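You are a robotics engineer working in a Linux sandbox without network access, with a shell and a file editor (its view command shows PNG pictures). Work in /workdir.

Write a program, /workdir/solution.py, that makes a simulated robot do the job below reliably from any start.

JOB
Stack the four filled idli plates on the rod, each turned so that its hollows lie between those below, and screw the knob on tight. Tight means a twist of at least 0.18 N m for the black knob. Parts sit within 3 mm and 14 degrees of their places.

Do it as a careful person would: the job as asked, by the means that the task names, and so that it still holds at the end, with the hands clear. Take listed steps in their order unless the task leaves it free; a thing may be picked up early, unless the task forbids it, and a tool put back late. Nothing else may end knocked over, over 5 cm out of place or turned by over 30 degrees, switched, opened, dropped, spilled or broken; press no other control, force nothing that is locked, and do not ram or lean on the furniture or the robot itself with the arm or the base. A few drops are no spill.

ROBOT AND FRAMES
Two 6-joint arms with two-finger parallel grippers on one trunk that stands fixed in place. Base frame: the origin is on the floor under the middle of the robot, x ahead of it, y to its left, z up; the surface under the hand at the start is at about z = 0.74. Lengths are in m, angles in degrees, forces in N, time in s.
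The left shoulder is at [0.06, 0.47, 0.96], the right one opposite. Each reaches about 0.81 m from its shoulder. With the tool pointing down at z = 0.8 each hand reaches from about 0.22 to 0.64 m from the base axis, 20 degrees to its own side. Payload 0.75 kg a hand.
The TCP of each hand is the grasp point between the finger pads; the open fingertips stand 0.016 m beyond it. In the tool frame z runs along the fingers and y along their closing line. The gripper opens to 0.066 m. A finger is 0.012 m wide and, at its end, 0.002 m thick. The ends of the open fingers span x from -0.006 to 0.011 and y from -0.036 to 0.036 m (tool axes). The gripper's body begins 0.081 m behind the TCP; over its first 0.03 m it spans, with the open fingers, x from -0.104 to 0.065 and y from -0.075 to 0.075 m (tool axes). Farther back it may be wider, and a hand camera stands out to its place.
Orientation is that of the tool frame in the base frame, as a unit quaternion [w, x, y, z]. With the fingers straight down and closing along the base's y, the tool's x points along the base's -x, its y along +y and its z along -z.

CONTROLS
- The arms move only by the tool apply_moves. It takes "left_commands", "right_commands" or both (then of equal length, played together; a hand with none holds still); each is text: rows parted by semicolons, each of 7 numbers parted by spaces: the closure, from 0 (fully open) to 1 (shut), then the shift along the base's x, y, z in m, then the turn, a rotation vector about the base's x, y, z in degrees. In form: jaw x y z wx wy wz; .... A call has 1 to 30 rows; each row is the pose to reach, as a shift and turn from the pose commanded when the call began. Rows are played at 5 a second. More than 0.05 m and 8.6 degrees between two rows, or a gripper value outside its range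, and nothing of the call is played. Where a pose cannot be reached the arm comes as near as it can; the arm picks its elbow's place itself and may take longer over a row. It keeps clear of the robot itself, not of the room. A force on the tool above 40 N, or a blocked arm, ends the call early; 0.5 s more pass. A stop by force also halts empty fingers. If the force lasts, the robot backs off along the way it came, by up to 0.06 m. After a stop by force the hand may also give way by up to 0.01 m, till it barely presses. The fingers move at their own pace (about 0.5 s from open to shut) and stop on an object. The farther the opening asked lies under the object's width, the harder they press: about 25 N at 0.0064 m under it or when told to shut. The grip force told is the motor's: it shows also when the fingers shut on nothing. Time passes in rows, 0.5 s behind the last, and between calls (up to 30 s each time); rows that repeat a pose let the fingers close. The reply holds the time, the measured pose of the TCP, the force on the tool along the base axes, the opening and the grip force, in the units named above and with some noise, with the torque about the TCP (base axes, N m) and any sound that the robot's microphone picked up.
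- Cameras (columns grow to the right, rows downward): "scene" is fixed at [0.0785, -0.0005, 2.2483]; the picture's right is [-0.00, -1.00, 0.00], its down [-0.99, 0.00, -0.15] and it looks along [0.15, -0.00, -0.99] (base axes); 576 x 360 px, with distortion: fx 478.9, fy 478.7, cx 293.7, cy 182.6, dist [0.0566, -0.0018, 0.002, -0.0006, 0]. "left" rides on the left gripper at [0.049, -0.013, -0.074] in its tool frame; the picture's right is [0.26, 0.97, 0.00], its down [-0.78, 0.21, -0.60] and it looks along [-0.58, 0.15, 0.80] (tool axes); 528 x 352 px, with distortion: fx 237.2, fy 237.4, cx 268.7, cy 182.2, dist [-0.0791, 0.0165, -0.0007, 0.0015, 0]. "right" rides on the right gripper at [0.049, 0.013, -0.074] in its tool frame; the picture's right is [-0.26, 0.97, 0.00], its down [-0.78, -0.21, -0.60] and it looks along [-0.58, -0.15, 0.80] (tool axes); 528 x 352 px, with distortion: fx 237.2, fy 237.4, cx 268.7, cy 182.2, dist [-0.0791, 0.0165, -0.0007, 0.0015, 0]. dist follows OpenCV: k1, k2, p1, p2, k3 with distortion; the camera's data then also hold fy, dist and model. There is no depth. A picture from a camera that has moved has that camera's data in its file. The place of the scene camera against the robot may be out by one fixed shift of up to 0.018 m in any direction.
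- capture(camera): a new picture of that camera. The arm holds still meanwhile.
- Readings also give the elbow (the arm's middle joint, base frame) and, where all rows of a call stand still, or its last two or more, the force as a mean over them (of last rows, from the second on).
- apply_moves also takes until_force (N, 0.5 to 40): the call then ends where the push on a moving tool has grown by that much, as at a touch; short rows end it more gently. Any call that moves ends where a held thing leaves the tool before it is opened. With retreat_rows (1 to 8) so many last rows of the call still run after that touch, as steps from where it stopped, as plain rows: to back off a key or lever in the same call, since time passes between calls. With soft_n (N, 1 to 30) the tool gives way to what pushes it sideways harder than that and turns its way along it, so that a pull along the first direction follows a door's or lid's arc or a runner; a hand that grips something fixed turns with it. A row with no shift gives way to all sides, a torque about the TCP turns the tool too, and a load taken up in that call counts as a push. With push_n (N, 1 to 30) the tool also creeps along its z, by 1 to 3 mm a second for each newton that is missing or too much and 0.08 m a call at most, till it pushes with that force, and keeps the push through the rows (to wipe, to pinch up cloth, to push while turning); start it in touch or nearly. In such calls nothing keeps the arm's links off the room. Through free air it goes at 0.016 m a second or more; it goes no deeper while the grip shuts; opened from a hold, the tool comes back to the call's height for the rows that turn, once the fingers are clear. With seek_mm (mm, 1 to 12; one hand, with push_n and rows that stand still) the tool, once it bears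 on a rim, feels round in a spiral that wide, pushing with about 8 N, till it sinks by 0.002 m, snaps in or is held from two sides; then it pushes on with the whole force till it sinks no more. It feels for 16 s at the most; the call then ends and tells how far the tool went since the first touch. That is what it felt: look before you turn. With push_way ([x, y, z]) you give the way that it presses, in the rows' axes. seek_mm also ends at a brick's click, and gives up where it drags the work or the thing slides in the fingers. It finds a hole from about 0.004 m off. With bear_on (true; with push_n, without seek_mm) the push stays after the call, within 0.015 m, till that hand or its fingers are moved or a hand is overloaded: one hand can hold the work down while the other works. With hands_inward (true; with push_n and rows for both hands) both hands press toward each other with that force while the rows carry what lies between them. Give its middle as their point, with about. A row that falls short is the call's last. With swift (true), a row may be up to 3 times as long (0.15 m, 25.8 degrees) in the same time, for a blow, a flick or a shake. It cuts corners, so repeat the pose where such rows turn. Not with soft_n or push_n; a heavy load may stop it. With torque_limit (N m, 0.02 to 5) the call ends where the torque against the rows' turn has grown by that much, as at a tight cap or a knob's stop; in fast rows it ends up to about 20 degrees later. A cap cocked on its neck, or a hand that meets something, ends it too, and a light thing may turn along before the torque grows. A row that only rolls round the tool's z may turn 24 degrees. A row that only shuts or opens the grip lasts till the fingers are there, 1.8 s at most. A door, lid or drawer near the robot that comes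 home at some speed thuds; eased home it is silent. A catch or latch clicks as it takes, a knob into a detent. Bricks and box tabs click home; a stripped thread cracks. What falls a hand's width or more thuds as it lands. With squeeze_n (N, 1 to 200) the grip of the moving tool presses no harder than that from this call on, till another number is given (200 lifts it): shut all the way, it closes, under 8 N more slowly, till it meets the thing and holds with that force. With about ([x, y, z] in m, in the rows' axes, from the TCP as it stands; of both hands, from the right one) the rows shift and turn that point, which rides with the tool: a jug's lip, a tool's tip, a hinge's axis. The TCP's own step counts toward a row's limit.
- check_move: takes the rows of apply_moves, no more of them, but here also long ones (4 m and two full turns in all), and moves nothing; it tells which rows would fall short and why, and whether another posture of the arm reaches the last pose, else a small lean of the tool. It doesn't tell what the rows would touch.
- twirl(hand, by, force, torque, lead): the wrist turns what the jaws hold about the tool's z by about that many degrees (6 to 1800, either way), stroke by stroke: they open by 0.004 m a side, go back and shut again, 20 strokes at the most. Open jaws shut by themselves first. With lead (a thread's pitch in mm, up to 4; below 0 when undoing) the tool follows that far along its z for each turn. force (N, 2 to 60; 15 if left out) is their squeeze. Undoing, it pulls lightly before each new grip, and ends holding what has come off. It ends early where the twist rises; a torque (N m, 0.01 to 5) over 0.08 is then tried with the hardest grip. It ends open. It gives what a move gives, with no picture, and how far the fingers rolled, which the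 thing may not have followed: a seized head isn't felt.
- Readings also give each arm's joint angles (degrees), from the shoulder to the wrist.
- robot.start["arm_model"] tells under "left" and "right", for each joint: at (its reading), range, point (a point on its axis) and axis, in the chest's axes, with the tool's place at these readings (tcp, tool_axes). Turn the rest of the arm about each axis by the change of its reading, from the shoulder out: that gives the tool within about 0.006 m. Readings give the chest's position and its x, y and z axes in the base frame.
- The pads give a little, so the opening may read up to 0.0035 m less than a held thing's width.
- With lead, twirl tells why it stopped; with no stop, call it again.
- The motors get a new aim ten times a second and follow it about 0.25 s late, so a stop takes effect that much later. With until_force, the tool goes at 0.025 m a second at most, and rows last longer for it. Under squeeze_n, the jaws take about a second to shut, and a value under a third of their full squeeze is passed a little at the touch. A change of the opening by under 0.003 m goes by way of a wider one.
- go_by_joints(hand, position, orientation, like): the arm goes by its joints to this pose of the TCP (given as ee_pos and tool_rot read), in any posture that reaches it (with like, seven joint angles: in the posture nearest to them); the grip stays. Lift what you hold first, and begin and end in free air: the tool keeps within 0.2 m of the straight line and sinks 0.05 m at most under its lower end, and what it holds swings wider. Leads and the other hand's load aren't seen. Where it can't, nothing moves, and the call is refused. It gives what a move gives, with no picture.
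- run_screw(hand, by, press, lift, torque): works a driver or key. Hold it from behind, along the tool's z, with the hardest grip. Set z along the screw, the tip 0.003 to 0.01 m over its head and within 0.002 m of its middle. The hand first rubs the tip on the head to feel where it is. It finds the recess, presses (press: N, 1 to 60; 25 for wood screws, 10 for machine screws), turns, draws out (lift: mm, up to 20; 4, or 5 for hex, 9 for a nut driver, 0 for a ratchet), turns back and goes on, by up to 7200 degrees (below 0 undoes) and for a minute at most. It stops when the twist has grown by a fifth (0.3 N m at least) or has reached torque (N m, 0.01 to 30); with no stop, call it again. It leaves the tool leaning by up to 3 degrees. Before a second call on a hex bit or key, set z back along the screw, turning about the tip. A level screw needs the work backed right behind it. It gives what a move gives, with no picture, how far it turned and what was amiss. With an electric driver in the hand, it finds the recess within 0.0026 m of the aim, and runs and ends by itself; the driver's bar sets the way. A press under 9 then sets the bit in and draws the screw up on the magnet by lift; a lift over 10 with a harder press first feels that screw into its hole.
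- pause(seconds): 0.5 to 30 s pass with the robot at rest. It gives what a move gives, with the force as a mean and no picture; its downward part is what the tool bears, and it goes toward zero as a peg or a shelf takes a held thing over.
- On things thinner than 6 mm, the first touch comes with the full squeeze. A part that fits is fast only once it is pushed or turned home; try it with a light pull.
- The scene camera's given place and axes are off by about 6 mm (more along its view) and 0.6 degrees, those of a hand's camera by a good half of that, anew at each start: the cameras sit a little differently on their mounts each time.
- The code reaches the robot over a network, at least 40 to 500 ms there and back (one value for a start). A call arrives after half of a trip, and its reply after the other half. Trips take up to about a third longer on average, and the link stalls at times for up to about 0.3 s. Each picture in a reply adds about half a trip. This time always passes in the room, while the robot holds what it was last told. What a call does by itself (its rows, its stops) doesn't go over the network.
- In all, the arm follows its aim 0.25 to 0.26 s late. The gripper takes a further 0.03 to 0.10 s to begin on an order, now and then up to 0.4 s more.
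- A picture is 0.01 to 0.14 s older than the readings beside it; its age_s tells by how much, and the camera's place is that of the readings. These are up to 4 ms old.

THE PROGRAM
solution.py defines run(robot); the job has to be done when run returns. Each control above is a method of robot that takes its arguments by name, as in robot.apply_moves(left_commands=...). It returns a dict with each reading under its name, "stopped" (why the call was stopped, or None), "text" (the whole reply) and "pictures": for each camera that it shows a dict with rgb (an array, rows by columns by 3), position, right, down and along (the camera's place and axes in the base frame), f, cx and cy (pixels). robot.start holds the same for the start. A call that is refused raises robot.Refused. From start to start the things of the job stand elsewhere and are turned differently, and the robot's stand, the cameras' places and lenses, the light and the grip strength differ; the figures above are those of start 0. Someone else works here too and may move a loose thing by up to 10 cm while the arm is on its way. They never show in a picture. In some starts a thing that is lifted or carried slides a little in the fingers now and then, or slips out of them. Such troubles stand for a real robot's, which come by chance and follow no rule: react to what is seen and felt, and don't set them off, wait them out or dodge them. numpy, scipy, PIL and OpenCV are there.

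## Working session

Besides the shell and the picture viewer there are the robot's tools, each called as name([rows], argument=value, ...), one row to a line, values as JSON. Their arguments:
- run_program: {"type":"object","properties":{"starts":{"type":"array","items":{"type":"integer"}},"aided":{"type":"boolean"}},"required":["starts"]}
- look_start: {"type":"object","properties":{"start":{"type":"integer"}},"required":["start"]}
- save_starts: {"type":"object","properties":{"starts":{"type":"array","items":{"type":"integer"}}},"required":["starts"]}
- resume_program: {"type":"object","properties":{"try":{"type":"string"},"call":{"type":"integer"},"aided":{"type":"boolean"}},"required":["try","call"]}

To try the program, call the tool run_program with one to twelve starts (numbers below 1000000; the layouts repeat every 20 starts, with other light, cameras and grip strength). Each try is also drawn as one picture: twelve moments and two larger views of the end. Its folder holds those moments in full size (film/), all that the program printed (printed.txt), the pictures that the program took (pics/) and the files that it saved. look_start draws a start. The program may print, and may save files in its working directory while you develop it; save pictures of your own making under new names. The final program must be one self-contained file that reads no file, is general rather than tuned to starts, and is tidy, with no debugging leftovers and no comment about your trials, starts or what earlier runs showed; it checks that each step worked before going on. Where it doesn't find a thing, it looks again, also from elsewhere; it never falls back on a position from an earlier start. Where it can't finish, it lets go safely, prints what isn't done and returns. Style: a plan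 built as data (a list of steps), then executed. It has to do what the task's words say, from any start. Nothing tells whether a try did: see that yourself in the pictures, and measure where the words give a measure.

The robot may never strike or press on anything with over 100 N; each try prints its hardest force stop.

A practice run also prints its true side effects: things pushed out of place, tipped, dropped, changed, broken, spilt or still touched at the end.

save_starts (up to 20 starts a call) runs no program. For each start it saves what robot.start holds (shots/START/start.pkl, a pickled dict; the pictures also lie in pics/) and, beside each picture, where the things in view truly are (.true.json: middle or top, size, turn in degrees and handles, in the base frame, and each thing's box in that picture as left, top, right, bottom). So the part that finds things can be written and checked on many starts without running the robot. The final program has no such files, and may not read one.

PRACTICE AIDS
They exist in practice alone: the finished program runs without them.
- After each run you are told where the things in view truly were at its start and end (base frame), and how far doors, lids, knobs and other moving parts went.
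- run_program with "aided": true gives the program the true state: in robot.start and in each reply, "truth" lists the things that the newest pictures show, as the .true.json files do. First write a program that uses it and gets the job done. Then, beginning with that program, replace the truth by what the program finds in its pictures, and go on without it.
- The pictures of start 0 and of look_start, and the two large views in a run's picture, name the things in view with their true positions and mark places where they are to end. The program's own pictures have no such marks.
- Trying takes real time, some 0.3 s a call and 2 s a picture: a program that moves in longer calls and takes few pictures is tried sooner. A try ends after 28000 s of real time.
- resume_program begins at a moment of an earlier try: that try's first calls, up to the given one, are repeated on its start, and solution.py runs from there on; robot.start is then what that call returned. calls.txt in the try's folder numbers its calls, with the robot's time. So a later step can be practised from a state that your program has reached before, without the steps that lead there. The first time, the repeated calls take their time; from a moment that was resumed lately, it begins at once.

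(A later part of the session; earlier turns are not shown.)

```bash
cd /workdir; sed -n 1,450p src/40_job.py
```

```text
# ---------------------------------------------------------------- the job

TABLE_MIDDLE, TABLE_HALF = np.array([0.44, 0.0, TABLE_Z]), (0.26, 0.66)
TRAY_RIM_Z, PLATFORM_FRONT, PLATFORM_Z = 0.753, 0.18, 0.83
# The point of the pads that goes on the axis of what they grip, and their lowest corner.
PAD, PAD_CORNER = np.array([0.003, 0.0, 0.006]), np.array([0.011, 0.0, 0.016])
# The least lean at which the rod misses the hand as a plate goes down, by its place in the stack.
LEAST_TILT = (52, 38, 22, 22)
# The leans at which the fingers take a hub from the side, clear of the rod and the knob.
SIDE_TILTS = (52, 60, 68)
APPROACH, PLATE_HOVER, KNOB_HOVER = 0.09, ROD_TOP + HUB_FOOT + 0.045, ROD_TOP + 0.03
PLATE_BALLS = np.c_[np.vstack([circle(0.066, 12, -0.004 * UP)[0], 0 * UP]), np.full(13, 0.016)]
KNOB_BALLS = np.array([[0, 0, 0.012, 0.012], [0, 0, 0.02, 0.016]])
KNOB_WIDTH, STROKE, STROKE_SINK = 0.030, 288, 0.0015
# The wrist's twist at rest that counts as tight: the 0.18 N m asked, its own friction and a margin.
TIGHT = 0.33


def straddling(azimuth, tilt, corner):
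    """The tool's pose round the upright axis of a frame, its lowest corner at this height."""
    rotation = leaning(azimuth, tilt)
    return Pose(UP * (corner + (rotation @ (PAD - PAD_CORNER))[2]) - rotation @ PAD, rotation)


def backed_off(arm, hold, distance):
    """A hold drawn back along the camera's line of sight, and a little up."""
    return hold.shifted(distance * unit(unit(hold.at(arm.mount.p)) + 0.2 * UP))


def turned_like(pose, other, period):
    """The same pose, of a thing that repeats itself every period degrees, turned nearest to other."""
    offset = bearing((other.R.T @ pose.R)[:, 0])
    return Pose(pose.p, pose.R @ about_z(wrap(offset, period) - offset))


def no_lower(pose, z):
    """A thing's pose for planning: a sagging arm may read it lower than it can lie."""
    return pose.shifted(max(z - pose.p[2], 0) * UP)


def plate_height(place):
    """How high the plate at this place in the stack (from 0) sits over the stand's foot."""
    return COLLAR_TOP + HUB_FOOT + place * PLATE_PITCH


def see_plate(view, guess, half=0.025):
    """The plate at the guess, or within half of it, or None."""
    pose, support = fit_plate(view, guess)
    if support < 0.65:
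        pose, support = max((pose, support), fit_plate(view, guess, 0.02), key=lambda one: one[1])
    found = [(pose, support + 0.1)]
    for rise in (0, -0.015, 0.015, -0.03, 0.03):
        if max(support for _, support in found) > 0.75:
            break
        found += [(pose, support) for pose, support in find_plates(view, guess.p + rise * UP, half, 5)
                  if apart(pose.p, guess.p) < half + 0.04 and abs(pose.p[2] - guess.p[2]) < 0.045]
    # Half of the outline also fits one hollow farther on, so the nearer of two fits is preferred.
    pose, support = max(found, key=lambda one: one[1] - 2 * apart(one[0].p, guess.p))
    return turned_like(pose, guess, 90) if support > 0.6 else None


def see_knob(view, guess, half=0.0):
    """The knob at the guess, or within half of it and in the same posture, or None."""
    postures = [guess.R @ about_z(yaw) for yaw in (0, 12, -12)]
    found = [fit_knob([view], Pose(guess.p, posture), sway=0.01 if guess.tilt < 30 else 0.06) for posture in postures]
    if max(support for _, support in found) < 0.75:
        found += find_knobs(view, footing(guess), max(half, 0.025), postures)
    pose, support = max(found, key=lambda one: one[1])
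    return turned_like(pose, guess, 360 / KNOB_SIDES) if support > 0.55 else None


def loose_knobs(view, centre, half, most=3):
    """What looks like the knob about a level patch, however it lies; the likeliest first."""
    found = find_knobs(view, centre, half, UPRIGHT, most)
    if not found or found[0][1] < 0.85:
        found += [(pose, support - 0.08) for pose, support in find_knobs(view, centre, half, FALLEN, most)]
    found.sort(key=lambda one: -one[1])
    print("  loose", [(np.round(pose.p, 3), round(pose.tilt), round(bearing(pose.axis)), round(float(support), 2)) for pose, support in found[:2]], _true("knob"))
    return [pose for pose, support in found if support > 0.55]


def knob_gap(view, stand):
    """How far the knob on the rod stands above the top plate's hub, or None if it is not there."""
    guesses = [stand @ Pose(UP * (STACK_TOP + gap), about_z(yaw)) for gap in (0, 0.007, 0.014) for yaw in (0, 18)]
    knob, support = max((fit_knob([view], guess, aside=0.0004, swell=0.5) for guess in guesses), key=lambda one: one[1])
    place = stand.inverse().at(knob.p)
    print("    gap", np.round((place - UP * STACK_TOP) * 1000, 1), round(support, 2))
    return place[2] - STACK_TOP if support > 0.48 and apart(place, 0) < 0.004 else None


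def need(thing, complaint):
    if thing is None:
        raise Trouble(complaint)
    return thing


class Load:
    """What a hand holds: where it sits in the hand, and where it came from."""

    def __init__(self, arm, home, balls):
        self.arm, self.home, self.balls = arm, home, balls
        self.grip = self.first_grip = arm.pose.inverse() @ home
        self.width, self.carried, self.on_rod = arm.reading("opening"), False, False

    @property
    def pose(self):
        return self.arm.pose @ self.grip

    def tool_for(self, pose):
        return pose @ self.grip.inverse()

    def held(self):
        return self.arm.reading("opening") > 0.5 * self.width


class Job:
    def __init__(self, robot):
        self.rig = Rig(robot)
        self.arms = self.rig.arms
        self.stand, self.berth, self.plates, self.knob = None, None, [], None
        self.stacked, self.vacated, self.knob_on = 0, [], False
        self.load, self.fallen, self.setbacks = None, False, 0
        self.scene_shift = np.zeros(3)

    # ------------------------------------------------------------ keeping clear

    def obstacles(self):
        """What stands on the table, as upright cylinders (middle, radius, top)."""
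        plates, found = [plate.p for plate in self.plates], []
        if self.stand is not None:
            foot = self.stand.p
            found += [(foot, BASE_R, TABLE_Z + 0.02), (foot, 0.025, TABLE_Z + ROD_TOP)]
            plates += [foot + UP * plate_height(self.stacked - 1)] * (self.stacked > 0)
            found += [(foot, HEAD_R, TABLE_Z + ROD_TOP + KNOB_TOP)] * self.knob_on
        if self.knob is not None:
            found.append((footing(self.knob), HEAD_R, footing(self.knob)[2] + KNOB_TOP))
        for middle in plates:
            found += [(middle, PLATE_R, middle[2]), (middle, HUB_R, middle[2] + HUB_TOP)]
        return found

    def clearance(self, arm, joints, besides=None, other_joints=None):
        """How far the arm and its load stay from everything but what stands at besides."""
        balls = arm.balls(joints)
        if self.load and self.load.arm is arm:
            carried = (arm.forward(joints) @ self.load.grip).at(self.load.balls[:, :3])
            balls = np.vstack([balls, np.c_[carried, self.load.balls[:, 3]]])
        points, radii = balls[:, :3], balls[:, 3]
        gaps = [points[:, 2] - TRAY_RIM_Z + 0.012 * (besides is not None),
                np.maximum(points[:, 0] - PLATFORM_FRONT, points[:, 2] - PLATFORM_Z)]
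        gaps += [np.hypot(np.maximum(apart(points, middle) - radius, 0), np.maximum(points[:, 2] - top, 0))
                 for middle, radius, top in self.obstacles() if besides is None or apart(middle, besides) > 0.02]
        other = self.rig.other(arm)
        theirs = other.balls(other.joints if other_joints is None else other_joints)
        if self.load and self.load.arm is other:
            theirs = np.vstack([theirs, np.c_[self.load.pose.at(self.load.balls[:, :3]), self.load.balls[:, 3]]])
        gaps.append((np.linalg.norm(points[:, None] - theirs[:, :3], axis=2) - theirs[:, 3]).min(1))
        return (np.min(gaps, 0) - radii).min()

    def travel(self, arm, goal):
        """Takes an empty hand to a pose by the first way that keeps clear."""
        start, end = arm.joints, arm.inverse(goal)
        if np.abs(end - start).max() < np.radians(3):
            return
        back = np.radians([0, -1, 0.3, 0, 0, 0])
        ways = [[start, start + a * back, end + b * back, end]
                for a, b in ((0, 0), (0, 12), (12, 0), (12, 12), (12, 30), (30, 12), (30, 30))]
        ways += [[start, start + a * back, arm.inverse(self.rest(arm)), end + a * back, end] for a in (0, 20)]
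        wanted = min(0.03, self.clearance(arm, start) - 0.002, self.clearance(arm, end) - 0.002)
        rated = []
        for way in ways:
            path = np.vstack([arm.sweeping(a, b) for a, b in zip(way, way[1:])])
            rated.append((min(self.clearance(arm, joints) for joints in path), path))
            if rated[-1][0] >= wanted:
                break
        gap, path = max(rated, key=lambda way: way[0])
        if gap < min(wanted, 0.008):
            raise Trouble(f"the {arm.name} arm has no clear way")
        arm.follow(path, FAST)

    def rest(self, arm):
        place = np.array([0.12, 0.25 * arm.side, 1.02])
        return Pose(place, leaning(arm.outward(place), 0))

    def park(self, *arms):
        for arm in arms:
            self.travel(arm, self.rest(arm))

    # ------------------------------------------------------------ finding things

    def calibrate(self):
        """Finds how each hand camera sits, from where it shows the open fingers."""
        for arm in self.arms:
            views = [View(self.rig.robot.start["pictures"][arm.name])]
            arm.grip(OPEN)
            for place in ([0.36, 0.3, 1.05], [0.4, 0.2, 1.05]):
                self.travel(arm, Pose(place * np.array([1, arm.side, 1]), leaning(-15 * arm.side, 25)))
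                views.append(self.rig.capture(arm.name))
                for view in views:
                    view.pose = arm.mount
                shift, support = fit_fingers(views, arm.reading("opening"))
                if support > 0.5:
                    break
            else:
                raise Trouble(f"the {arm.name} camera does not show its fingers")
            arm.mount = arm.mount.shifted(-shift)
            self.park(arm)

    def align_scene(self):
        """Finds by how much the scene camera is off, from each hand's close look at a plate."""
        shifts = []
        for arm in self.arms:
            plate = sorted(self.plates, key=lambda one: apart(one.p, arm.shoulder))[self.setbacks // 2 % 2]
            seen = need(see_plate(self.look_down_on(arm, plate.p), plate, 0.05), "a plate is not where it was seen")
            shifts.append(at_height(seen.p - plate.p, 0))
            self.park(arm)
        if apart(*shifts) > 0.035:
            raise Trouble("the hands disagree on where the plates are")
        self.scene_shift += np.mean(shifts, 0)
        print("  scene", np.round(shifts, 3))
        self.survey()

    def look_from_above(self):
        view = self.rig.capture("scene")
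        view.pose = view.pose.shifted(self.scene_shift)
        for arm in self.arms:
            for *middle, radius in arm.balls(arm.joints):
                view.hide(circle(radius, 8, middle)[0])
        return view

    def overviews(self):
        """Pictures of the table: from the scene camera, then from the hands."""
        self.park(*self.arms)
        yield self.look_from_above()
        yield from self.hand_overviews()

    def hand_overviews(self):
        for x, y, azimuth in ((0.23, 0.26, -10), (0.3, 0.14, -35), (0.2, 0.46, 0), (0.38, 0.36, -10)):
            for arm in self.arms[::-1]:
                self.park(self.rig.other(arm))
                self.travel(arm, arm.aiming(np.array([x, y * arm.side, 1.1]), azimuth * arm.side, 0))
                yield arm.look()

    def see_stand(self, view, near, half):
        """The stand's pose, turned like its top plate if it has one, or None."""
        if not self.stacked:
            found = [pose for pose, support in find_stands(view, at_height(near, TABLE_Z), half) if support > 0.5]
            return found[0] if found else None
        height = UP * plate_height(self.stacked - 1)
        plate = see_plate(view, Pose(at_height(near, TABLE_Z) + height, self.stand.R), half)
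        return plate and plate @ Pose(-height)

    def survey(self):
        """Finds the stand and the plates that are not on it yet."""
        stand, plates = None, []
        for view in self.overviews():
            if stand is None:
                stand = self.see_stand(view, *((self.stand.p, 0.16) if self.stand else (TABLE_MIDDLE, TABLE_HALF)))
            for plate, support in find_plates(view, at_height(TABLE_MIDDLE, TRAY_Z + HUB_FOOT), TABLE_HALF, 10):
                if support > 0.7 and all(apart(plate.p, other.p) > PLATE_R for other in plates):
                    plates.append(Pose(at_height(plate.p, TRAY_Z + HUB_FOOT), about_z(plate.yaw)))
            loose = [plate for plate in plates if stand is None or apart(plate.p, stand.p) > 0.08]
            if stand is not None and len(loose) >= PLATES - self.stacked:
                self.stand, self.plates = Pose(at_height(stand.p, TABLE_Z), about_z(stand.yaw)), loose
                return
        raise Trouble("the stand was not found" if stand is None else "not all plates were found")

    def nearest_arm(self, point):
        return min(self.arms, key=lambda arm: apart(point, arm.shoulder))

    def find_knob(self):
        """Finds the loose knob, and confirms it from close by."""
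        self.knob = None
        for view in self.hand_overviews():
            taken = [(middle, 0.7 * radius) for middle, radius, _ in self.obstacles()]
            for knob in loose_knobs(view, at_height(view.pose.p + [0.12, 0, 0], TRAY_Z), (0.16, 0.26), 8)[:5]:
                if all(apart(knob.p, middle) > radius for middle, radius in taken):
                    if self.look_at_knob(knob, 0.03):
                        return
                    taken.append((knob.p, 0.03))
        raise Trouble("the knob was not found")

    def look_at_knob(self, knob, half):
        """Looks for the loose knob from close by; returns whether it is within half of that place."""
        arm, ground = self.nearest_arm(knob.p), footing(knob)
        self.park(self.rig.other(arm))
        self.knob = next(iter(loose_knobs(self.look_down_on(arm, ground), ground, half)), None)
        return self.knob is not None

    def look_down_on(self, arm, point):
        """A picture of what lies at a point, from above on the arm's side."""
        options = [arm.aiming(point + UP * height - 0.1 * heading(azimuth), azimuth, tilt)
                   for height in (0.22, 0.27) for tilt in (0, 12, 24)
                   for azimuth in arm.outward(point) + np.array([0, 30, -30])]
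        clear = (pose for pose in options if arm.room(pose) > 0 and self.clearance(arm, arm.inverse(pose)) > 0.03)
        self.travel(arm, need(next(clear, None), f"the {arm.name} hand cannot look there"))
        return arm.look()

    def look_at_stand(self):
        """A picture of the stand from above and aside, by the nearer hand."""
        arm = self.nearest_arm(self.stand.p)
        self.park(self.rig.other(arm))
        found = self.stations(arm, 0.2, 0.32, 18)
        azimuth = min(found, key=lambda a: abs(a - arm.outward(self.stand.p)), default=None)
        self.travel(arm, found[need(azimuth, "no hand can look at the stand")])
        return arm.look()

    def see_top(self, view):
        """Follows the stand by its top plate; returns its pose as this view has it."""
        stand = need(self.see_stand(view, self.stand.p, 0.11), "the top plate does not show")
        self.stand = Pose(at_height(stand.at(UP * plate_height(self.stacked - 1)), TABLE_Z), about_z(stand.yaw))
        return stand

    def stations(self, arm, distance, height, tilt, holding=()):
        """Poses from which the arm's camera faces the rod, by azimuth, clear of the other arm's poses."""
        other, found = self.rig.other(arm), {}
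        for azimuth in arm.outward(self.stand.p) + np.arange(-60, 61, 10):
            pose = arm.aiming(self.stand.p + UP * height - distance * heading(azimuth), azimuth, tilt)
            if arm.room(pose) > 0 and all(abs(wrap(azimuth - bearing(tool.axis))) > 65 for tool in holding) and all(
                    self.clearance(arm, arm.inverse(pose), other_joints=joints) > 0.03
                    for joints in [other.inverse(tool) for tool in holding] or [None]):
                found[azimuth] = pose
        return found

    def station_pair(self, arm, holding):
        """Two stations that see a hovering plate and the rod from well apart, or None."""
        found = self.stations(arm, 0.24, ROD_TOP + 0.16, 27, holding)
        pairs = [(a, b) for a, b in itertools.combinations(found, 2) if b - a > 45]
        if not pairs:
            return None
        pair = min(pairs, key=lambda p: abs(p[1] - p[0] - 75) + 0.2 * abs(np.mean(p) - arm.outward(self.stand.p)))
        return [found[azimuth] for azimuth in pair[::int(-arm.side)]]

    def side_station(self, arm, holding):
        """A station that sees the rod's tip at right angles to the other hand's camera, or None."""
        sight = bearing(self.stand.p - holding[0].at(self.rig.other(arm).mount.p))
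        for distance in (0.215, 0.24):
            found = self.stations(arm, distance, ROD_TOP + 0.1, 25, holding)
            skew, azimuth = min(((abs(abs(wrap(a - sight)) - 90), a) for a in found), default=(90, 0))
            if skew < 25:
                return found[azimuth]
        return None

    # ------------------------------------------------------------ the stand

    def awkwardness(self, places):
        """How far each place is from where one hand can screw upright and both can stack."""
        near, far = np.sort([apart(places, arm.shoulder) for arm in self.arms], axis=0)
        cost = np.maximum(near - 0.51, 0) + np.maximum(far - 0.63, 0)
        for plate in self.plates:
            cost = cost + 2 * np.maximum(0.18 - np.abs(places[..., 1] - plate.p[1]), 0)
        return cost

    def place_stand(self):
        """Draws the stand along the gap between the trays till both arms reach over it."""
        if not self.stacked:
            places = grid(self.stand.p, 0.26, 0.004).reshape(-1, 3)
            places = places[places[:, 0] > min(plate.p[0] for plate in self.plates) - 0.035]
            self.berth = places[np.argmin(self.awkwardness(places) + 0.05 * apart(places, self.stand.p))]
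        if self.awkwardness(self.stand.p) < self.awkwardness(self.berth) + (0.035 if self.stacked else 0.018):
            return
        arm = self.nearest_arm(self.stand.p)
        stand = need(self.see_stand(self.look_at_stand(), self.stand.p, 0.06), "the stand is not where it was seen")
        self.stand = Pose(at_height(stand.p, TABLE_Z), about_z(stand.yaw))
        (self.slide_stack if self.stacked else self.lift_stand)(arm, stand)
        self.let_go(arm)
        self.survey()
        if self.stacked:
            self.check_stagger(self.look_at_stand())
        if apart(self.stand.p, self.berth) > 0.04:
            raise Trouble("the stand did not end up where it was put")

    def to_berth(self, point):
        return at_height(self.berth - point, 0)

    def side_hold(self, arm, thing, corner, tilts):
        """The hold round the stand's axis that leaves the arm most room on the way to the berth, and its azimuth."""
        def merit(option):
            tool = thing.unturned() @ straddling(*option, corner)
            return (min(15, arm.room(tool, tool.shifted(self.to_berth(thing.p) + 0.02 * UP)))
                    - 0.1 * option[1] - 0.02 * abs(option[0] - arm.outward(thing.p)))

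        azimuth, tilt = max(itertools.product(arm.outward(thing.p) + np.arange(-45, 46, 15), tilts), key=merit)
        return straddling(azimuth, tilt, corner), azimuth

    def lift_stand(self, arm, stand):
        """Takes the empty stand by its rod and sets it down at the berth."""
        hold, azimuth = self.side_hold(arm, stand, 0.145, (35, 45, 55, 65))
        above = (stand.unturned() @ hold).shifted(0.08 * UP - 0.066 * heading(azimuth))
        self.travel(arm, above)
        arm.settle(above.shifted(-0.06 * UP), 0.008, 2 * SLOW)
        seen = self.see_stand(arm.look(), stand.p, 0.04)
        witness = seen or self.see_stand(self.look_from_above(), stand.p, 0.04)
        if witness is None or apart(witness.p, stand.p) > 0.04:
            arm.move(above, 2 * SLOW)
            raise Trouble("the stand has been moved")
        stand = (seen or stand).unturned()
        for distance, slack in ((0.036, 0.04), (-0.004, 0.02)):
            across, offsets, plain = sight_rod(arm.look(), stand, 0.06, 0.18, slack, 8)
            print("  rod", np.round(stand.p, 3), np.round(offsets * 1000, 1), round(plain, 2))
            if plain < 0.25:
                raise Trouble("the rod is not in front of the fingers")
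            stand = stand.shifted(across * np.average(offsets, weights=(1, 3)))
            arm.settle((stand @ hold).shifted(-distance * heading(azimuth)), 0.003)
        if not 0.0007 < arm.grip(SHUT) < 3 * ROD_R:
            raise Trouble("the fingers missed the rod")
        self.load = Load(arm, stand, np.array([[0, 0, 0.1, 0.0]]))
        start = arm.pose
        arm.settle(start.shifted(0.018 * UP), 0.004, SLOW)
        arm.settle(start.shifted(self.to_berth(start.at(PAD)) + 0.018 * UP), 0.004, STEADY / 2)
        print("  stand", start.p, arm.pose.p, arm.reading("wrist_force"), _true("rod"))
        arm.set_down()
        print("  stand", _true("rod"))
        self.stand = Pose(at_height(self.load.pose.p, TABLE_Z))

    def slide_stack(self, arm, stand):
        """Takes the top plate by its hub and slides the stand with it along the table to the berth."""
        top = stand @ Pose(UP * plate_height(self.stacked - 1))
        hold, _ = self.side_hold(arm, top, 0.003, SIDE_TILTS)
        self.take(arm, top, hold, see_plate, 2 * HUB_R, PLATE_BALLS)
        start, shift = arm.pose, self.to_berth(arm.pose.at(PAD))
        for way in (0.003 * UP, shift + 0.003 * UP, shift):
            arm.settle(start.shifted(way), 0.003, SLOW)
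            print("  slide", arm.pose.p, arm.reading("wrist_force"), _true("rod"))
        self.stand = Pose(at_height(self.load.pose.p, TABLE_Z), self.stand.R)

    # ------------------------------------------------------------ taking and letting go

    def plan_carry(self, arm, thing, corner, azimuths, tilts, swings, heights, watch):
        """Picks how to hold a thing and how far to swing it round on its way over the rod.

        heights are those over the stand's foot at which it hovers and ends. Returns the hold,
        the swing and the stations that watch finds for the other arm.
        """
        options = []
        for azimuth, tilt, swing in itertools.product(azimuths, tilts, swings):
            aside = [abs(wrap(azimuth - arm.outward(thing.p))), abs(wrap(azimuth + swing - arm.outward(self.stand.p)))]
            if max(aside) > 75:
                continue
            hold = straddling(azimuth, tilt, corner)
            poses = [thing.unturned() @ backed_off(arm, hold, APPROACH), thing.unturned() @ hold,
                     hold.shifted(at_height(thing.p, TABLE_Z + heights[0]))]
            poses += [Pose(self.stand.p + UP * height, about_z(swing)) @ hold for height in heights]
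            room = arm.room(*poses)
            if room > 0:
                options.append((min(room, 18) - 0.04 * sum(aside) - 0.3 * abs(tilt - tilts[0]), hold, swing, poses))
        for _, hold, swing, poses in sorted(options, key=lambda option: -option[0]):
            stations = self.passable(arm, poses, 2, thing.p) and watch(self.rig.other(arm), poses[3:])
            if stations:
                return hold, swing, stations
```

```bash
cd /workdir; sed -n 451,907p src/40_job.py; cat src/50_plan.py
```

```text
        raise Trouble(f"the {arm.name} arm finds no way to carry it to the rod")

    def passable(self, arm, poses, near, besides):
        """Whether the arm gets through these poses in straight legs, the first near of them clear of things."""
        if arm.room(*poses) < 0:
            return False
        legs = [arm.straight(a, b) for a, b in zip(poses, poses[1:])]
        path = np.vstack(legs)
        return (arm.room(*map(arm.forward, path)) >= 0 and np.abs(np.diff(path, axis=0)).max() < np.radians(30)
                and min(self.clearance(arm, joints, besides) for joints in np.vstack(legs[:near])) > 0.008)

    def take(self, arm, thing, hold, see, width, balls):
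        """Comes down on a thing, looking again at each stage, and grips it."""
        self.travel(arm, thing.unturned() @ backed_off(arm, hold, APPROACH))
        for distance in (0.04, 0.012, 0, 0, 0, 0):
            doubt = 0.055 if distance > 0.02 else 0.03
            seen = need(see(arm.look(), thing, doubt), "it is not where it was seen")
            if apart(seen.p, thing.p) > doubt:
                raise Trouble("it has been moved")
            thing = seen
            goal = thing.unturned() @ backed_off(arm, hold, distance)
            if distance == 0 and np.linalg.norm(goal.p - arm.pose.p) < 0.0015:
                break
            if arm.settle(goal, 0.003 if distance else 0.001, 2 * SLOW):
                if distance or np.linalg.norm(goal.p - arm.pose.p) > 0.008:
                    raise Trouble("something is in the fingers' way")
                break
        if abs(arm.grip(SHUT) - width) > 0.004:
            raise Trouble("the fingers did not close on it")
        self.load = Load(arm, see(arm.look(), thing) or thing, balls)

    def carry(self, swing, height, see):
        """Lifts the load level, checks the hold and brings it over the rod."""
        load, arm = self.load, self.load.arm
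        load.carried = True
        arm.move(arm.pose.shifted(0.04 * UP), 2 * SLOW)
        self.check_hold(see, 0.006)
        for place, turned in ((load.home.p, 0), (self.stand.p, swing)):
            arm.settle(load.tool_for(Pose(at_height(place, TABLE_Z + height), about_z(turned) @ load.home.R)), 0.006)
            self.check_hold(see, 0.011)

    def check_hold(self, see, most):
        """Follows a small slide of the load in the fingers, and objects to a large one."""
        load = self.load
        if not load.held():
            raise Trouble("it slipped out of the fingers")
        seen = see(load.arm.look(), load.pose)
        if seen is not None:
            load.grip = load.arm.pose.inverse() @ seen
        slide = load.grip.inverse().at(PAD) - load.first_grip.inverse().at(PAD)
        print("  hold", seen is not None, np.round(slide * 1000, 1), np.round(np.degrees(load.first_grip.twist_to(load.grip)[3:]), 1), load.arm.reading("opening"))
        if np.linalg.norm(slide) > most:
            raise Trouble("it has slid too far in the fingers")

    def let_go(self, arm):
        """Opens the fingers and draws them back."""
        self.load = None
        arm.grip(AJAR)
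        tool = arm.pose
        arm.move(tool.shifted(0.012 * UP - 0.015 * tool.axis), SLOW, partly=True)
        arm.closure = OPEN
        arm.move(tool.shifted(0.012 * UP - 0.07 * tool.axis), partly=True)

    def bring_back(self):
        """Draws the load off the rod and brings it to just over where it was taken."""
        load, arm = self.load, self.load.arm
        if load.on_rod:
            rise = TABLE_Z + ROD_TOP + 0.045 - load.pose.p[2]
            arm.move(arm.pose.shifted(max(rise, 0.02) * load.pose.axis), 1.5 * SLOW)
            load.on_rod = False
        above = max(load.pose.p[2] - load.home.p[2], 0.03)
        for height in (above, 0.015):
            arm.settle(load.tool_for(load.home.shifted(height * UP)), 0.004)

    def clear_hands(self):
        """Empties the hands without dropping anything, and parks them."""
        load = self.load
        if load and load.held():
            if load.carried:
                self.bring_back()
            load.arm.set_down()
        elif load and load.carried and load.balls is PLATE_BALLS:
            self.fallen = apart(load.pose.p, self.stand.p) < 0.05
        for arm in self.arms:
            if arm.closure != OPEN or self.clearance(arm, arm.joints) < 0.015:
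                self.let_go(arm)
        self.park(*self.arms)

    def prepare(self, setbacks):
        """Gets ready for an attempt at a step; after repeated setbacks it comes at things from other sides."""
        self.setbacks = setbacks
        for arm in self.arms:
            arm.veer = (0, 0, 20, -20)[setbacks % 4]
        if setbacks:
            self.recover()

    def recover(self):
        """Clears the hands and finds out anew where things are."""
        self.clear_hands()
        if self.stand is None:
            return
        fallen, self.fallen = self.fallen, False
        try:
            self.survey()
        except Trouble:
            if not fallen:
                raise
            # A plate that slipped over the rod and lies nowhere on the table has gone down the rod.
            self.stacked += 1
            self.survey()
        self.place_stand()

    # ------------------------------------------------------------ the plates

    def stack_plate(self, place):
        """Gets a plate onto the rod, unless it is there already, and checks it."""
        self.check_stagger(self.thread_plate(place) if self.stacked == place else self.look_at_stand())

    def check_stagger(self, view):
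        """Sees to it that the top plate's hollows lie between those of the plate below."""
        for _ in range(3):
            top = self.see_top(view) @ Pose(UP * plate_height(self.stacked - 1))
            error = stagger_error(view, top) if self.stacked > 1 else 0
            print("SEAT", np.round(top.p, 4), error, [(c, y) for c, y, t in _true("plate")])
            if abs(error) < 8:
                return
            self.turn_plate(top, -error)
            view = self.look_at_stand()
        raise Trouble("the plate's hollows do not lie between those below")

    def thread_plate(self, place):
        """Takes a plate and lowers it down the rod; returns a picture of the outcome."""
        self.plates.sort(key=lambda plate: (plate.p[1] < self.stand.p[1], apart(plate.p, self.stand.p)))
        index = self.setbacks // 3 % len(self.plates)
        arm = self.nearest_arm(self.plates[index].p)
        observer = self.rig.other(arm)
        self.park(observer)
        view = self.look_down_on(arm, self.plates[index].p)
        plate = self.plates[index] = need(see_plate(view, self.plates[index], 0.11), "the plate was not found")
        hold, swing, stations = self.plan_plate(arm, plate, place)
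        self.take(arm, plate, hold, see_plate, 2 * HUB_R, PLATE_BALLS)
        self.vacated.append(self.plates.pop(index).p)
        self.carry(swing, PLATE_HOVER, see_plate)
        stand, seen = self.find_rod(observer, stations)
        seat = Pose(stand.at(UP * plate_height(place)), stand.R @ about_z(STAGGER))
        seat = turned_like(seat, seen, 90) if place else Pose(seat.p, seat.unturned().R @ about_z(seen.yaw))
        self.lower_plate(observer, seen, seat, ROD_TOP + HUB_FOOT - plate_height(place))
        self.stand = Pose(at_height(self.load.pose.p, TABLE_Z), about_z(self.load.pose.yaw))
        self.stacked += 1
        self.let_go(arm)
        return observer.look()

    def plan_plate(self, arm, plate, place):
        azimuths, tilts = arm.outward(plate.p) + np.arange(-70, 71, 10), np.arange(LEAST_TILT[place], 71, 8)
        swings = np.arange(-120, 121, 15)
        if place:
            swings = wrap(self.stand.yaw + STAGGER - plate.yaw, 90) + np.array([-90, 0, 90])
        return self.plan_carry(arm, no_lower(plate, TRAY_Z + HUB_FOOT), 0.003, azimuths, tilts, swings,
                               (PLATE_HOVER, plate_height(place)), self.station_pair)

    def turn_plate(self, top, by):
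        """Lifts the top plate a little and turns it on the rod."""
        arm = self.nearest_arm(top.p)
        self.park(self.rig.other(arm))
        top = need(see_plate(self.look_down_on(arm, top.p), top, 0.05), "the top plate does not show")
        hold, _, _ = self.plan_carry(arm, top, 0.003, arm.outward(top.p) + np.arange(-70, 71, 10), SIDE_TILTS, [by],
                                     [plate_height(self.stacked - 1)], lambda *_: True)
        self.take(arm, top, hold, see_plate, 2 * HUB_R, PLATE_BALLS)
        for lift, turned in ((0.005, 0), (0.005, by), (0, by)):
            arm.settle(self.load.tool_for(self.load.home @ Pose(lift * UP, about_z(turned))), 0.002, SLOW)
        self.let_go(arm)

    def find_rod(self, observer, stations):
        """Sights the rod under the held plate from two sides.

        Returns the stand's pose and the plate's as the observer sees them from where it stays.
        """
        middle = plate_height(self.stacked - 1) if self.stacked else BASE_TOP
        low, high = plate_height(self.stacked) - HUB_FOOT + 0.004, ROD_TOP - 0.002
        rows, values, yaws = [], [], []
        for station in stations:
            for rise in (0, 0.035):
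                self.travel(observer, station.shifted(rise * UP))
                view = observer.look()
                plate = see_plate(view, self.load.pose, 0.06)
                if plate is not None:
                    break
            else:
                raise Trouble("the held plate does not show")
            view.hide(plate.at(PLATE_HULL))
            stand = need(self.see_stand(view, self.stand.p, 0.12), "the stand does not show under the plate")
            across, offsets, plain = sight_rod(view, stand, low, high, 0.004 if self.stacked else 0.01,
                                               1.5 if self.stacked else 4)
            print("ROD", np.round(offsets * 1000, 1), round(plain, 2))
            if plain < 0.2:
                raise Trouble("the rod does not show under the plate")
            if apart(stand.at(UP * ROD_TOP), plate.p) > 0.06:
                raise Trouble("the stand has been moved")
            stand, eye, across = plate.inverse() @ stand, plate.inverse().at(view.pose.p), across @ plate.R
            sight = unit(stand.at(UP * middle) - eye)
            for height, way, offset, doubt in ((low, across, offsets[0], 0.0002), (high, across, offsets[1], 0.0002),
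                                               (middle, np.cross(sight, across), 0, 0.001),
                                               (middle, sight, 0, 0.002 if self.stacked else 0.008)):
                rows.append(np.r_[way, (height - ROD_TOP) * way] / doubt)
                values.append((stand.at(UP * height) @ way + offset) / doubt)
            doubt = 0.006 if self.stacked else 0.03
            rows += list(np.eye(6)[3:] / doubt)
            values += list(stand.axis / doubt)
            yaws.append(stand.yaw)
            print("  local", np.round(stand.at(UP * ROD_TOP) * 1000, 1), np.round(np.degrees(stand.axis[:2]), 1), round(stand.yaw % 90, 1))
        tip, axis = np.linalg.lstsq(np.array(rows), np.array(values), rcond=None)[0].reshape(2, 3)
        print("  fused", np.round(tip * 1000, 1), np.round(np.degrees(axis[:2]), 1))
        yaw = yaws[1] + wrap(yaws[0] - yaws[1], 90) / 2
        return plate @ Pose(tip - ROD_TOP * unit(axis), turn(tipping(UP, axis)) @ about_z(yaw)), plate

    def lower_plate(self, observer, seen, seat, entry):
        """Steers the held plate over the rod's tip, entry above its seat, and down the rod."""
        load, arm = self.load, self.load.arm

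        def steer(height, free):
            before = load.pose
            goal = load.tool_for(before.moved(seen.twist_to(Pose(seat.at(UP * height), seat.R))))
            if free:
                arm.settle(goal, 0.0007, 2 * SLOW)
            else:
                arm.move(goal, 1.5 * SLOW)
            now = need(see_plate(observer.look(), seen.moved(before.twist_to(load.pose))), "the held plate is lost")
            print("  steer %.1f" % (height * 1000), np.round(seat.inverse().at(now.p) * 1000, 1), np.round(np.degrees(seat.twist_to(now)[3:]), 1), arm.reading("wrist_force"))
            return now, seat.inverse() @ now

        doubt = 0.005 if self.stacked else 0.012
        seen, local = steer(entry + 0.028, True)
        for _ in range(6):
            seen, local = steer(entry + doubt, True)
            if apart(local.at(-HUB_FOOT * UP), 0) < 0.001 and local.tilt < 1.2 and abs(local.yaw) < 3:
                break
        else:
            raise Trouble("the plate does not come to rest over the rod")
        load.on_rod, stalls = True, 0
        for _ in range(30):
            height = local.p[2]
            step = 0.012 if height > entry - 0.012 else np.clip(height - 0.004, 0.006, 0.026)
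            seen, local = steer(height - step, False)
            stalls = stalls + 1 if height - local.p[2] < 0.001 else 0
            if abs(local.p[2]) < (doubt if stalls else 0.001 * bool(self.stacked)):
                return
            if stalls > 2 or local.p[2] < -doubt:
                break
        raise Trouble("the plate does not go down the rod")

    # ------------------------------------------------------------ the knob

    def set_knob(self):
        """Sets the knob on the rod's end."""
        if self.knob is None:
            view = self.look_at_stand()
            self.knob_on = knob_gap(view, self.see_top(view)) is not None
            if self.knob_on:
                return
            self.find_knob()
        for _ in range(4):
            arm = self.nearest_arm(self.knob.p)
            if not self.look_at_knob(self.knob, 0.11):
                raise Trouble("the knob is not where it was seen")
            if self.knob.tilt < 30:
                break
            self.raise_knob(arm, self.knob)
        else:
            raise Trouble("the fallen knob does not stay upright")
        observer = self.rig.other(arm)
        hold, swing, station = self.plan_knob(arm, self.knob)
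        self.take(arm, self.knob, hold, see_knob, KNOB_WIDTH, KNOB_BALLS)
        self.knob = None
        self.carry(swing, KNOB_HOVER, see_knob)
        self.travel(observer, station)
        self.lower_knob(observer)
        self.knob_on = True
        self.let_go(arm)
        view = observer.look()
        gap = need(knob_gap(view, self.see_top(view)), "the knob does not show on the rod")
        print("KNOB", round(gap * 1000, 1), _true("knob"))

    def plan_raise(self, arm, knob):
        """Picks how to hold the fallen knob and how to put it down on a tray: upright if it can, else handier.

        Returns the hold, the knob's new pose and the tool's poses on the way there.
        """
        ground, options = Pose(footing(knob)), []
        spot = at_height(min(self.vacated, key=lambda place: apart(place, arm.shoulder)), ground.p[2])
        azimuths = [bearing(knob.axis)] if knob.tilt < 135 else bearing(knob.R[:, 0]) + np.arange(0, 360, 72)
        grips = [(side, by) for side in (0, 90, 180, 270) for by in (0, min(knob.tilt, 90))
                 if (side % 180 == 0 if by else knob.tilt < 135)]
        for azimuth, (side, by), tilt, swing in itertools.product(azimuths, grips, range(-60, 71, 10), range(-90, 91, 30)):
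            hold = Pose((HEAD_R + 0.003) * UP, leaning(azimuth + side, tilt)) @ Pose(-PAD)
            raised = resting(spot, about_z(azimuth + swing) @ about_y(-by) @ about_z(-azimuth) @ knob.R)
            start, end = ground @ hold, raised @ knob.inverse() @ ground @ hold
            poses = [ground @ backed_off(arm, hold, APPROACH), start, start.shifted(0.05 * UP), end.shifted(0.05 * UP), end]
            merit = (by + min(arm.room(*poses), 15) + 0.2 * min(start.tilt, end.tilt) - 0.03 * abs(swing)
                     + 5 * raised.axis @ heading(arm.outward(spot)))
            options.append((merit, hold, raised, poses))
        for _, hold, raised, poses in sorted(options, key=lambda option: -option[0]):
            if self.passable(arm, poses, 4, ground.p):
                return hold, raised, poses
        raise Trouble(f"the {arm.name} arm finds no way to stand the knob up")

    def raise_knob(self, arm, knob):
        """Takes the fallen knob by its head and puts it down again, a step nearer to upright."""
        def see(view, ground, half=0.0):
            seen = see_knob(view, resting(ground.p, knob.R), half)
            return seen and Pose(footing(seen))

        ground = no_lower(Pose(footing(knob)), TRAY_Z)
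        hold, raised, poses = self.plan_raise(arm, resting(ground.p, knob.R))
        print("  raise", np.round(poses[1].axis, 2), np.round(poses[1].R[:, 0], 2), np.round(poses[4].axis, 2), arm.room(*poses), round(raised.tilt))
        self.take(arm, ground, hold, see, KNOB_WIDTH, KNOB_BALLS)
        self.knob, miss = None, arm.pose.p - poses[1].p
        for pose in (*poses[2:4], poses[4].shifted(0.015 * UP)):
            arm.settle(pose.shifted(miss), 0.004)
        arm.set_down()
        self.let_go(arm)
        self.knob = raised

    def plan_knob(self, arm, knob):
        flats = arm.outward(knob.p) + wrap(knob.yaw - arm.outward(knob.p), 36) + 36 * np.arange(-2, 3)
        return self.plan_carry(arm, no_lower(knob, TRAY_Z), 0.014, flats, (25, 33, 17, 41, 9), np.arange(-120, 121, 15),
                               (KNOB_HOVER, ROD_TOP - 0.01), self.side_station)

    def lower_knob(self, observer):
        """Steers the held knob onto the rod, by what both hand cameras see of it over the top plate."""
        load, arm = self.load, self.load.arm
        height = UP * plate_height(PLATES - 1)

        def measure():
            views = [arm.look(), observer.look()]
            plates = [need(see_plate(view, self.stand.shifted(height), 0.12), "the top plate does not show")
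                      for view in views]
            views[1].pose = plates[0] @ turned_like(plates[1], plates[0], 90).inverse() @ views[1].pose
            arm.hide_fingers(views[1])
            knob, support = fit_knob(views, load.pose, 0.003, 0.05)
            if support < 0.35 or not load.held():
                raise Trouble("the knob does not show in the fingers")
            load.grip = arm.pose.inverse() @ knob
            self.stand = Pose(at_height(plates[0].p, TABLE_Z), about_z(plates[0].yaw))
            return Pose(plates[0].at(-height), plates[0].R), knob, views

        def steer(level, free):
            tip = stand @ Pose(offset + UP * level)
            goal = load.tool_for(Pose(tip.p, tip.unturned().R @ about_z(load.pose.yaw)))
            arm.settle(goal, 0.0008, 2 * SLOW) if free else arm.move(goal, SLOW)
            now, knob, _ = measure()
            local = (now @ Pose(offset)).inverse() @ knob
            print("  knob %.1f" % (level * 1000), np.round(local.p * 1000, 1), round(local.tilt, 1), arm.reading("wrist_force"))
            return now, local

        stand, _, views = measure()
        sights = [sight_rod(view, stand, ROD_TOP - 0.013, ROD_TOP - 0.002, 0.0012, 0) for view in views]
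        offset = np.linalg.solve([across @ stand.R for across, _, _ in sights] + [UP],
                                 [offsets.mean() for _, offsets, _ in sights] + [ROD_TOP])
        print("  tip", np.round(offset * 1000, 1), [round(plain, 2) for _, _, plain in sights])
        stand, local = steer(0.012, True)
        load.on_rod = True
        for _ in range(4):
            for _ in range(6):
                stand, local = steer(0.003, True)
                if apart(local.p, 0) < 0.001 and local.tilt < 1.5:
                    break
            stalls = 0
            while stalls < 3:
                level = local.p[2]
                stand, local = steer(level - (0.002 if stalls else 0.006), False)
                stalls += level - local.p[2] < 0.001
                if local.p[2] < -0.005 and (stalls or local.p[2] < -0.007):
                    return
            arm.move(arm.pose.shifted(0.008 * UP), SLOW)
            stand = measure()[0]
        raise Trouble("the knob does not go onto the rod")

    def reach_over_knob(self, arm):
        """Brings the open fingers round the knob's head, the wrist's roll axis along the rod.

        Returns how far the knob stands above its seat.
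        """
        azimuth = arm.outward(self.stand.p)
        self.travel(arm, Pose(self.stand.at(UP * (ROD_TOP + 0.085)), leaning(azimuth, 0)))
        arm.anchor()
        for above in (0.04, 0.014, 0.004, 0.004, 0.004, 0.004):
            view = arm.look()
            stand = self.see_top(view)
            gap = need(knob_gap(view, stand), "the knob does not show on the rod")
            goal = Pose(stand.at(UP * (STACK_TOP + gap + 0.026 + above)), stand.unturned().R @ leaning(azimuth, 0))
            error = arm.pose.twist_to(goal)
            print("  over", np.round(error[:3] * 1000, 1), np.round(np.degrees(error[3:]), 1), round(gap * 1000, 1), _true("knob"))
            if apart(goal.p, arm.pose.p) < 0.0013 and abs(goal.p[2] - arm.pose.p[2]) < 0.003:
                break
            arm.settle(goal, 0.002 if above > 0.01 else 0.001, 2 * SLOW)
        # Coming from above, the arm follows the knob down without pulling at it.
        arm.move(goal.shifted(-0.004 * stand.axis), SLOW)
        return gap

    def grip_knob(self, arm):
        if abs(arm.grip(SHUT) - KNOB_WIDTH) > 0.004:
            raise Trouble("the fingers did not close on the knob")

    def screw_knob(self):
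        """Runs the knob down its thread till it is felt and seen to be seated, then tightens it."""
        arm = self.nearest_arm(self.stand.p)
        self.park(self.rig.other(arm))
        resists = False
        for _ in range(7):
            if self.reach_over_knob(arm) < 0.002 and resists:
                if self.tighten(arm):
                    return
                resists = False
            else:
                resists = self.spin(arm)
        raise Trouble("the knob does not get tight")

    def spin(self, arm):
        """Gives the knob a few long strokes; returns whether it resisted."""
        for stroke in range(5):
            arm.grip(AJAR)
            arm.roll(-STROKE if stroke else -STROKE / 2, 22)
            self.grip_knob(arm)
            stopped = arm.roll(STROKE, 14, STROKE_SINK, torque_limit=0.1)
            print("  stroke", arm.reading("opening"), arm.reading("moment"), arm.reading("wrist_force"), arm.pose.p, _true("knob"), _true("rod"))
            if stopped:
                break
        self.let_go(arm)
        return bool(stopped)

    def tighten(self, arm):
        """Turns the seated knob on slowly, pressing so that the stand stays; returns whether it got tight."""
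        self.grip_knob(arm)
        for push in np.repeat([10, 14, 18, 22], [5, 3, 3, 3]).tolist():
            arm.wait(5, push_n=push)
            stopped = arm.roll(7, 1, push_n=push)
            arm.wait(4)
            twist = -np.dot(arm.reading("moment"), arm.pose.axis)
            print("  tighten", push, round(twist, 2), arm.reading("opening"), arm.reading("wrist_force"), arm.reading("joint angles")[6], arm.pose.p, _true("knob"), _true("rod"))
            if stopped or twist > TIGHT:
                break
        arm.roll(-1.5, 0.5)
        arm.wait(12, push_n=1)
        print("  eased", arm.reading("wrist_force"), arm.pose.p)
        self.let_go(arm)
        return not stopped and twist > TIGHT

    def inspect(self):
        """Takes a last look at the stand, and parks the hands."""
        view = self.look_at_stand()
        stand = self.see_top(view)
        gap = need(knob_gap(view, stand), "the knob does not show on the rod")
        error = stagger_error(view, stand @ Pose(UP * plate_height(PLATES - 1)))
        print("FINAL", round(gap * 1000, 1), error)
        self.park(*self.arms)
        if abs(error) > 12:
            raise Trouble("the top plate has turned")


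# ---------------------------------------------------------------- the plan

PLAN = [
    ("check the hand cameras", Job.calibrate, ()),
    ("find the stand and the plates", Job.survey, ()),
    ("check the scene camera", Job.align_scene, ()),
    ("find the knob", Job.find_knob, ()),
    ("bring the stand within reach", Job.place_stand, ()),
    *((f"stack plate {place + 1}", Job.stack_plate, (place,)) for place in range(PLATES)),
    ("set the knob on the rod", Job.set_knob, ()),
    ("screw the knob tight", Job.screw_knob, ()),
    ("look the work over", Job.inspect, ()),
]
ATTEMPTS = 9


def attempt(name, step, *arguments):
    """Runs one step; returns whether it worked."""
    try:
        step(*arguments)
    except Exception as trouble:
        print(f"Could not {name}: {trouble}.")
        return False
    return True


def run(robot):
    job = Job(robot)
    for number, (name, step, arguments) in enumerate(PLAN):
        for setbacks in range(ATTEMPTS):
            if attempt("get ready", job.prepare, setbacks) and attempt(name, step, job, *arguments):
                break
        else:
            attempt("clear the hands", job.clear_hands)
            print("Not done: " + "; ".join(name for name, _, _ in PLAN[number:]) + ".")
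            return
    print("Done: the plates are stacked and the knob is tight.")
```

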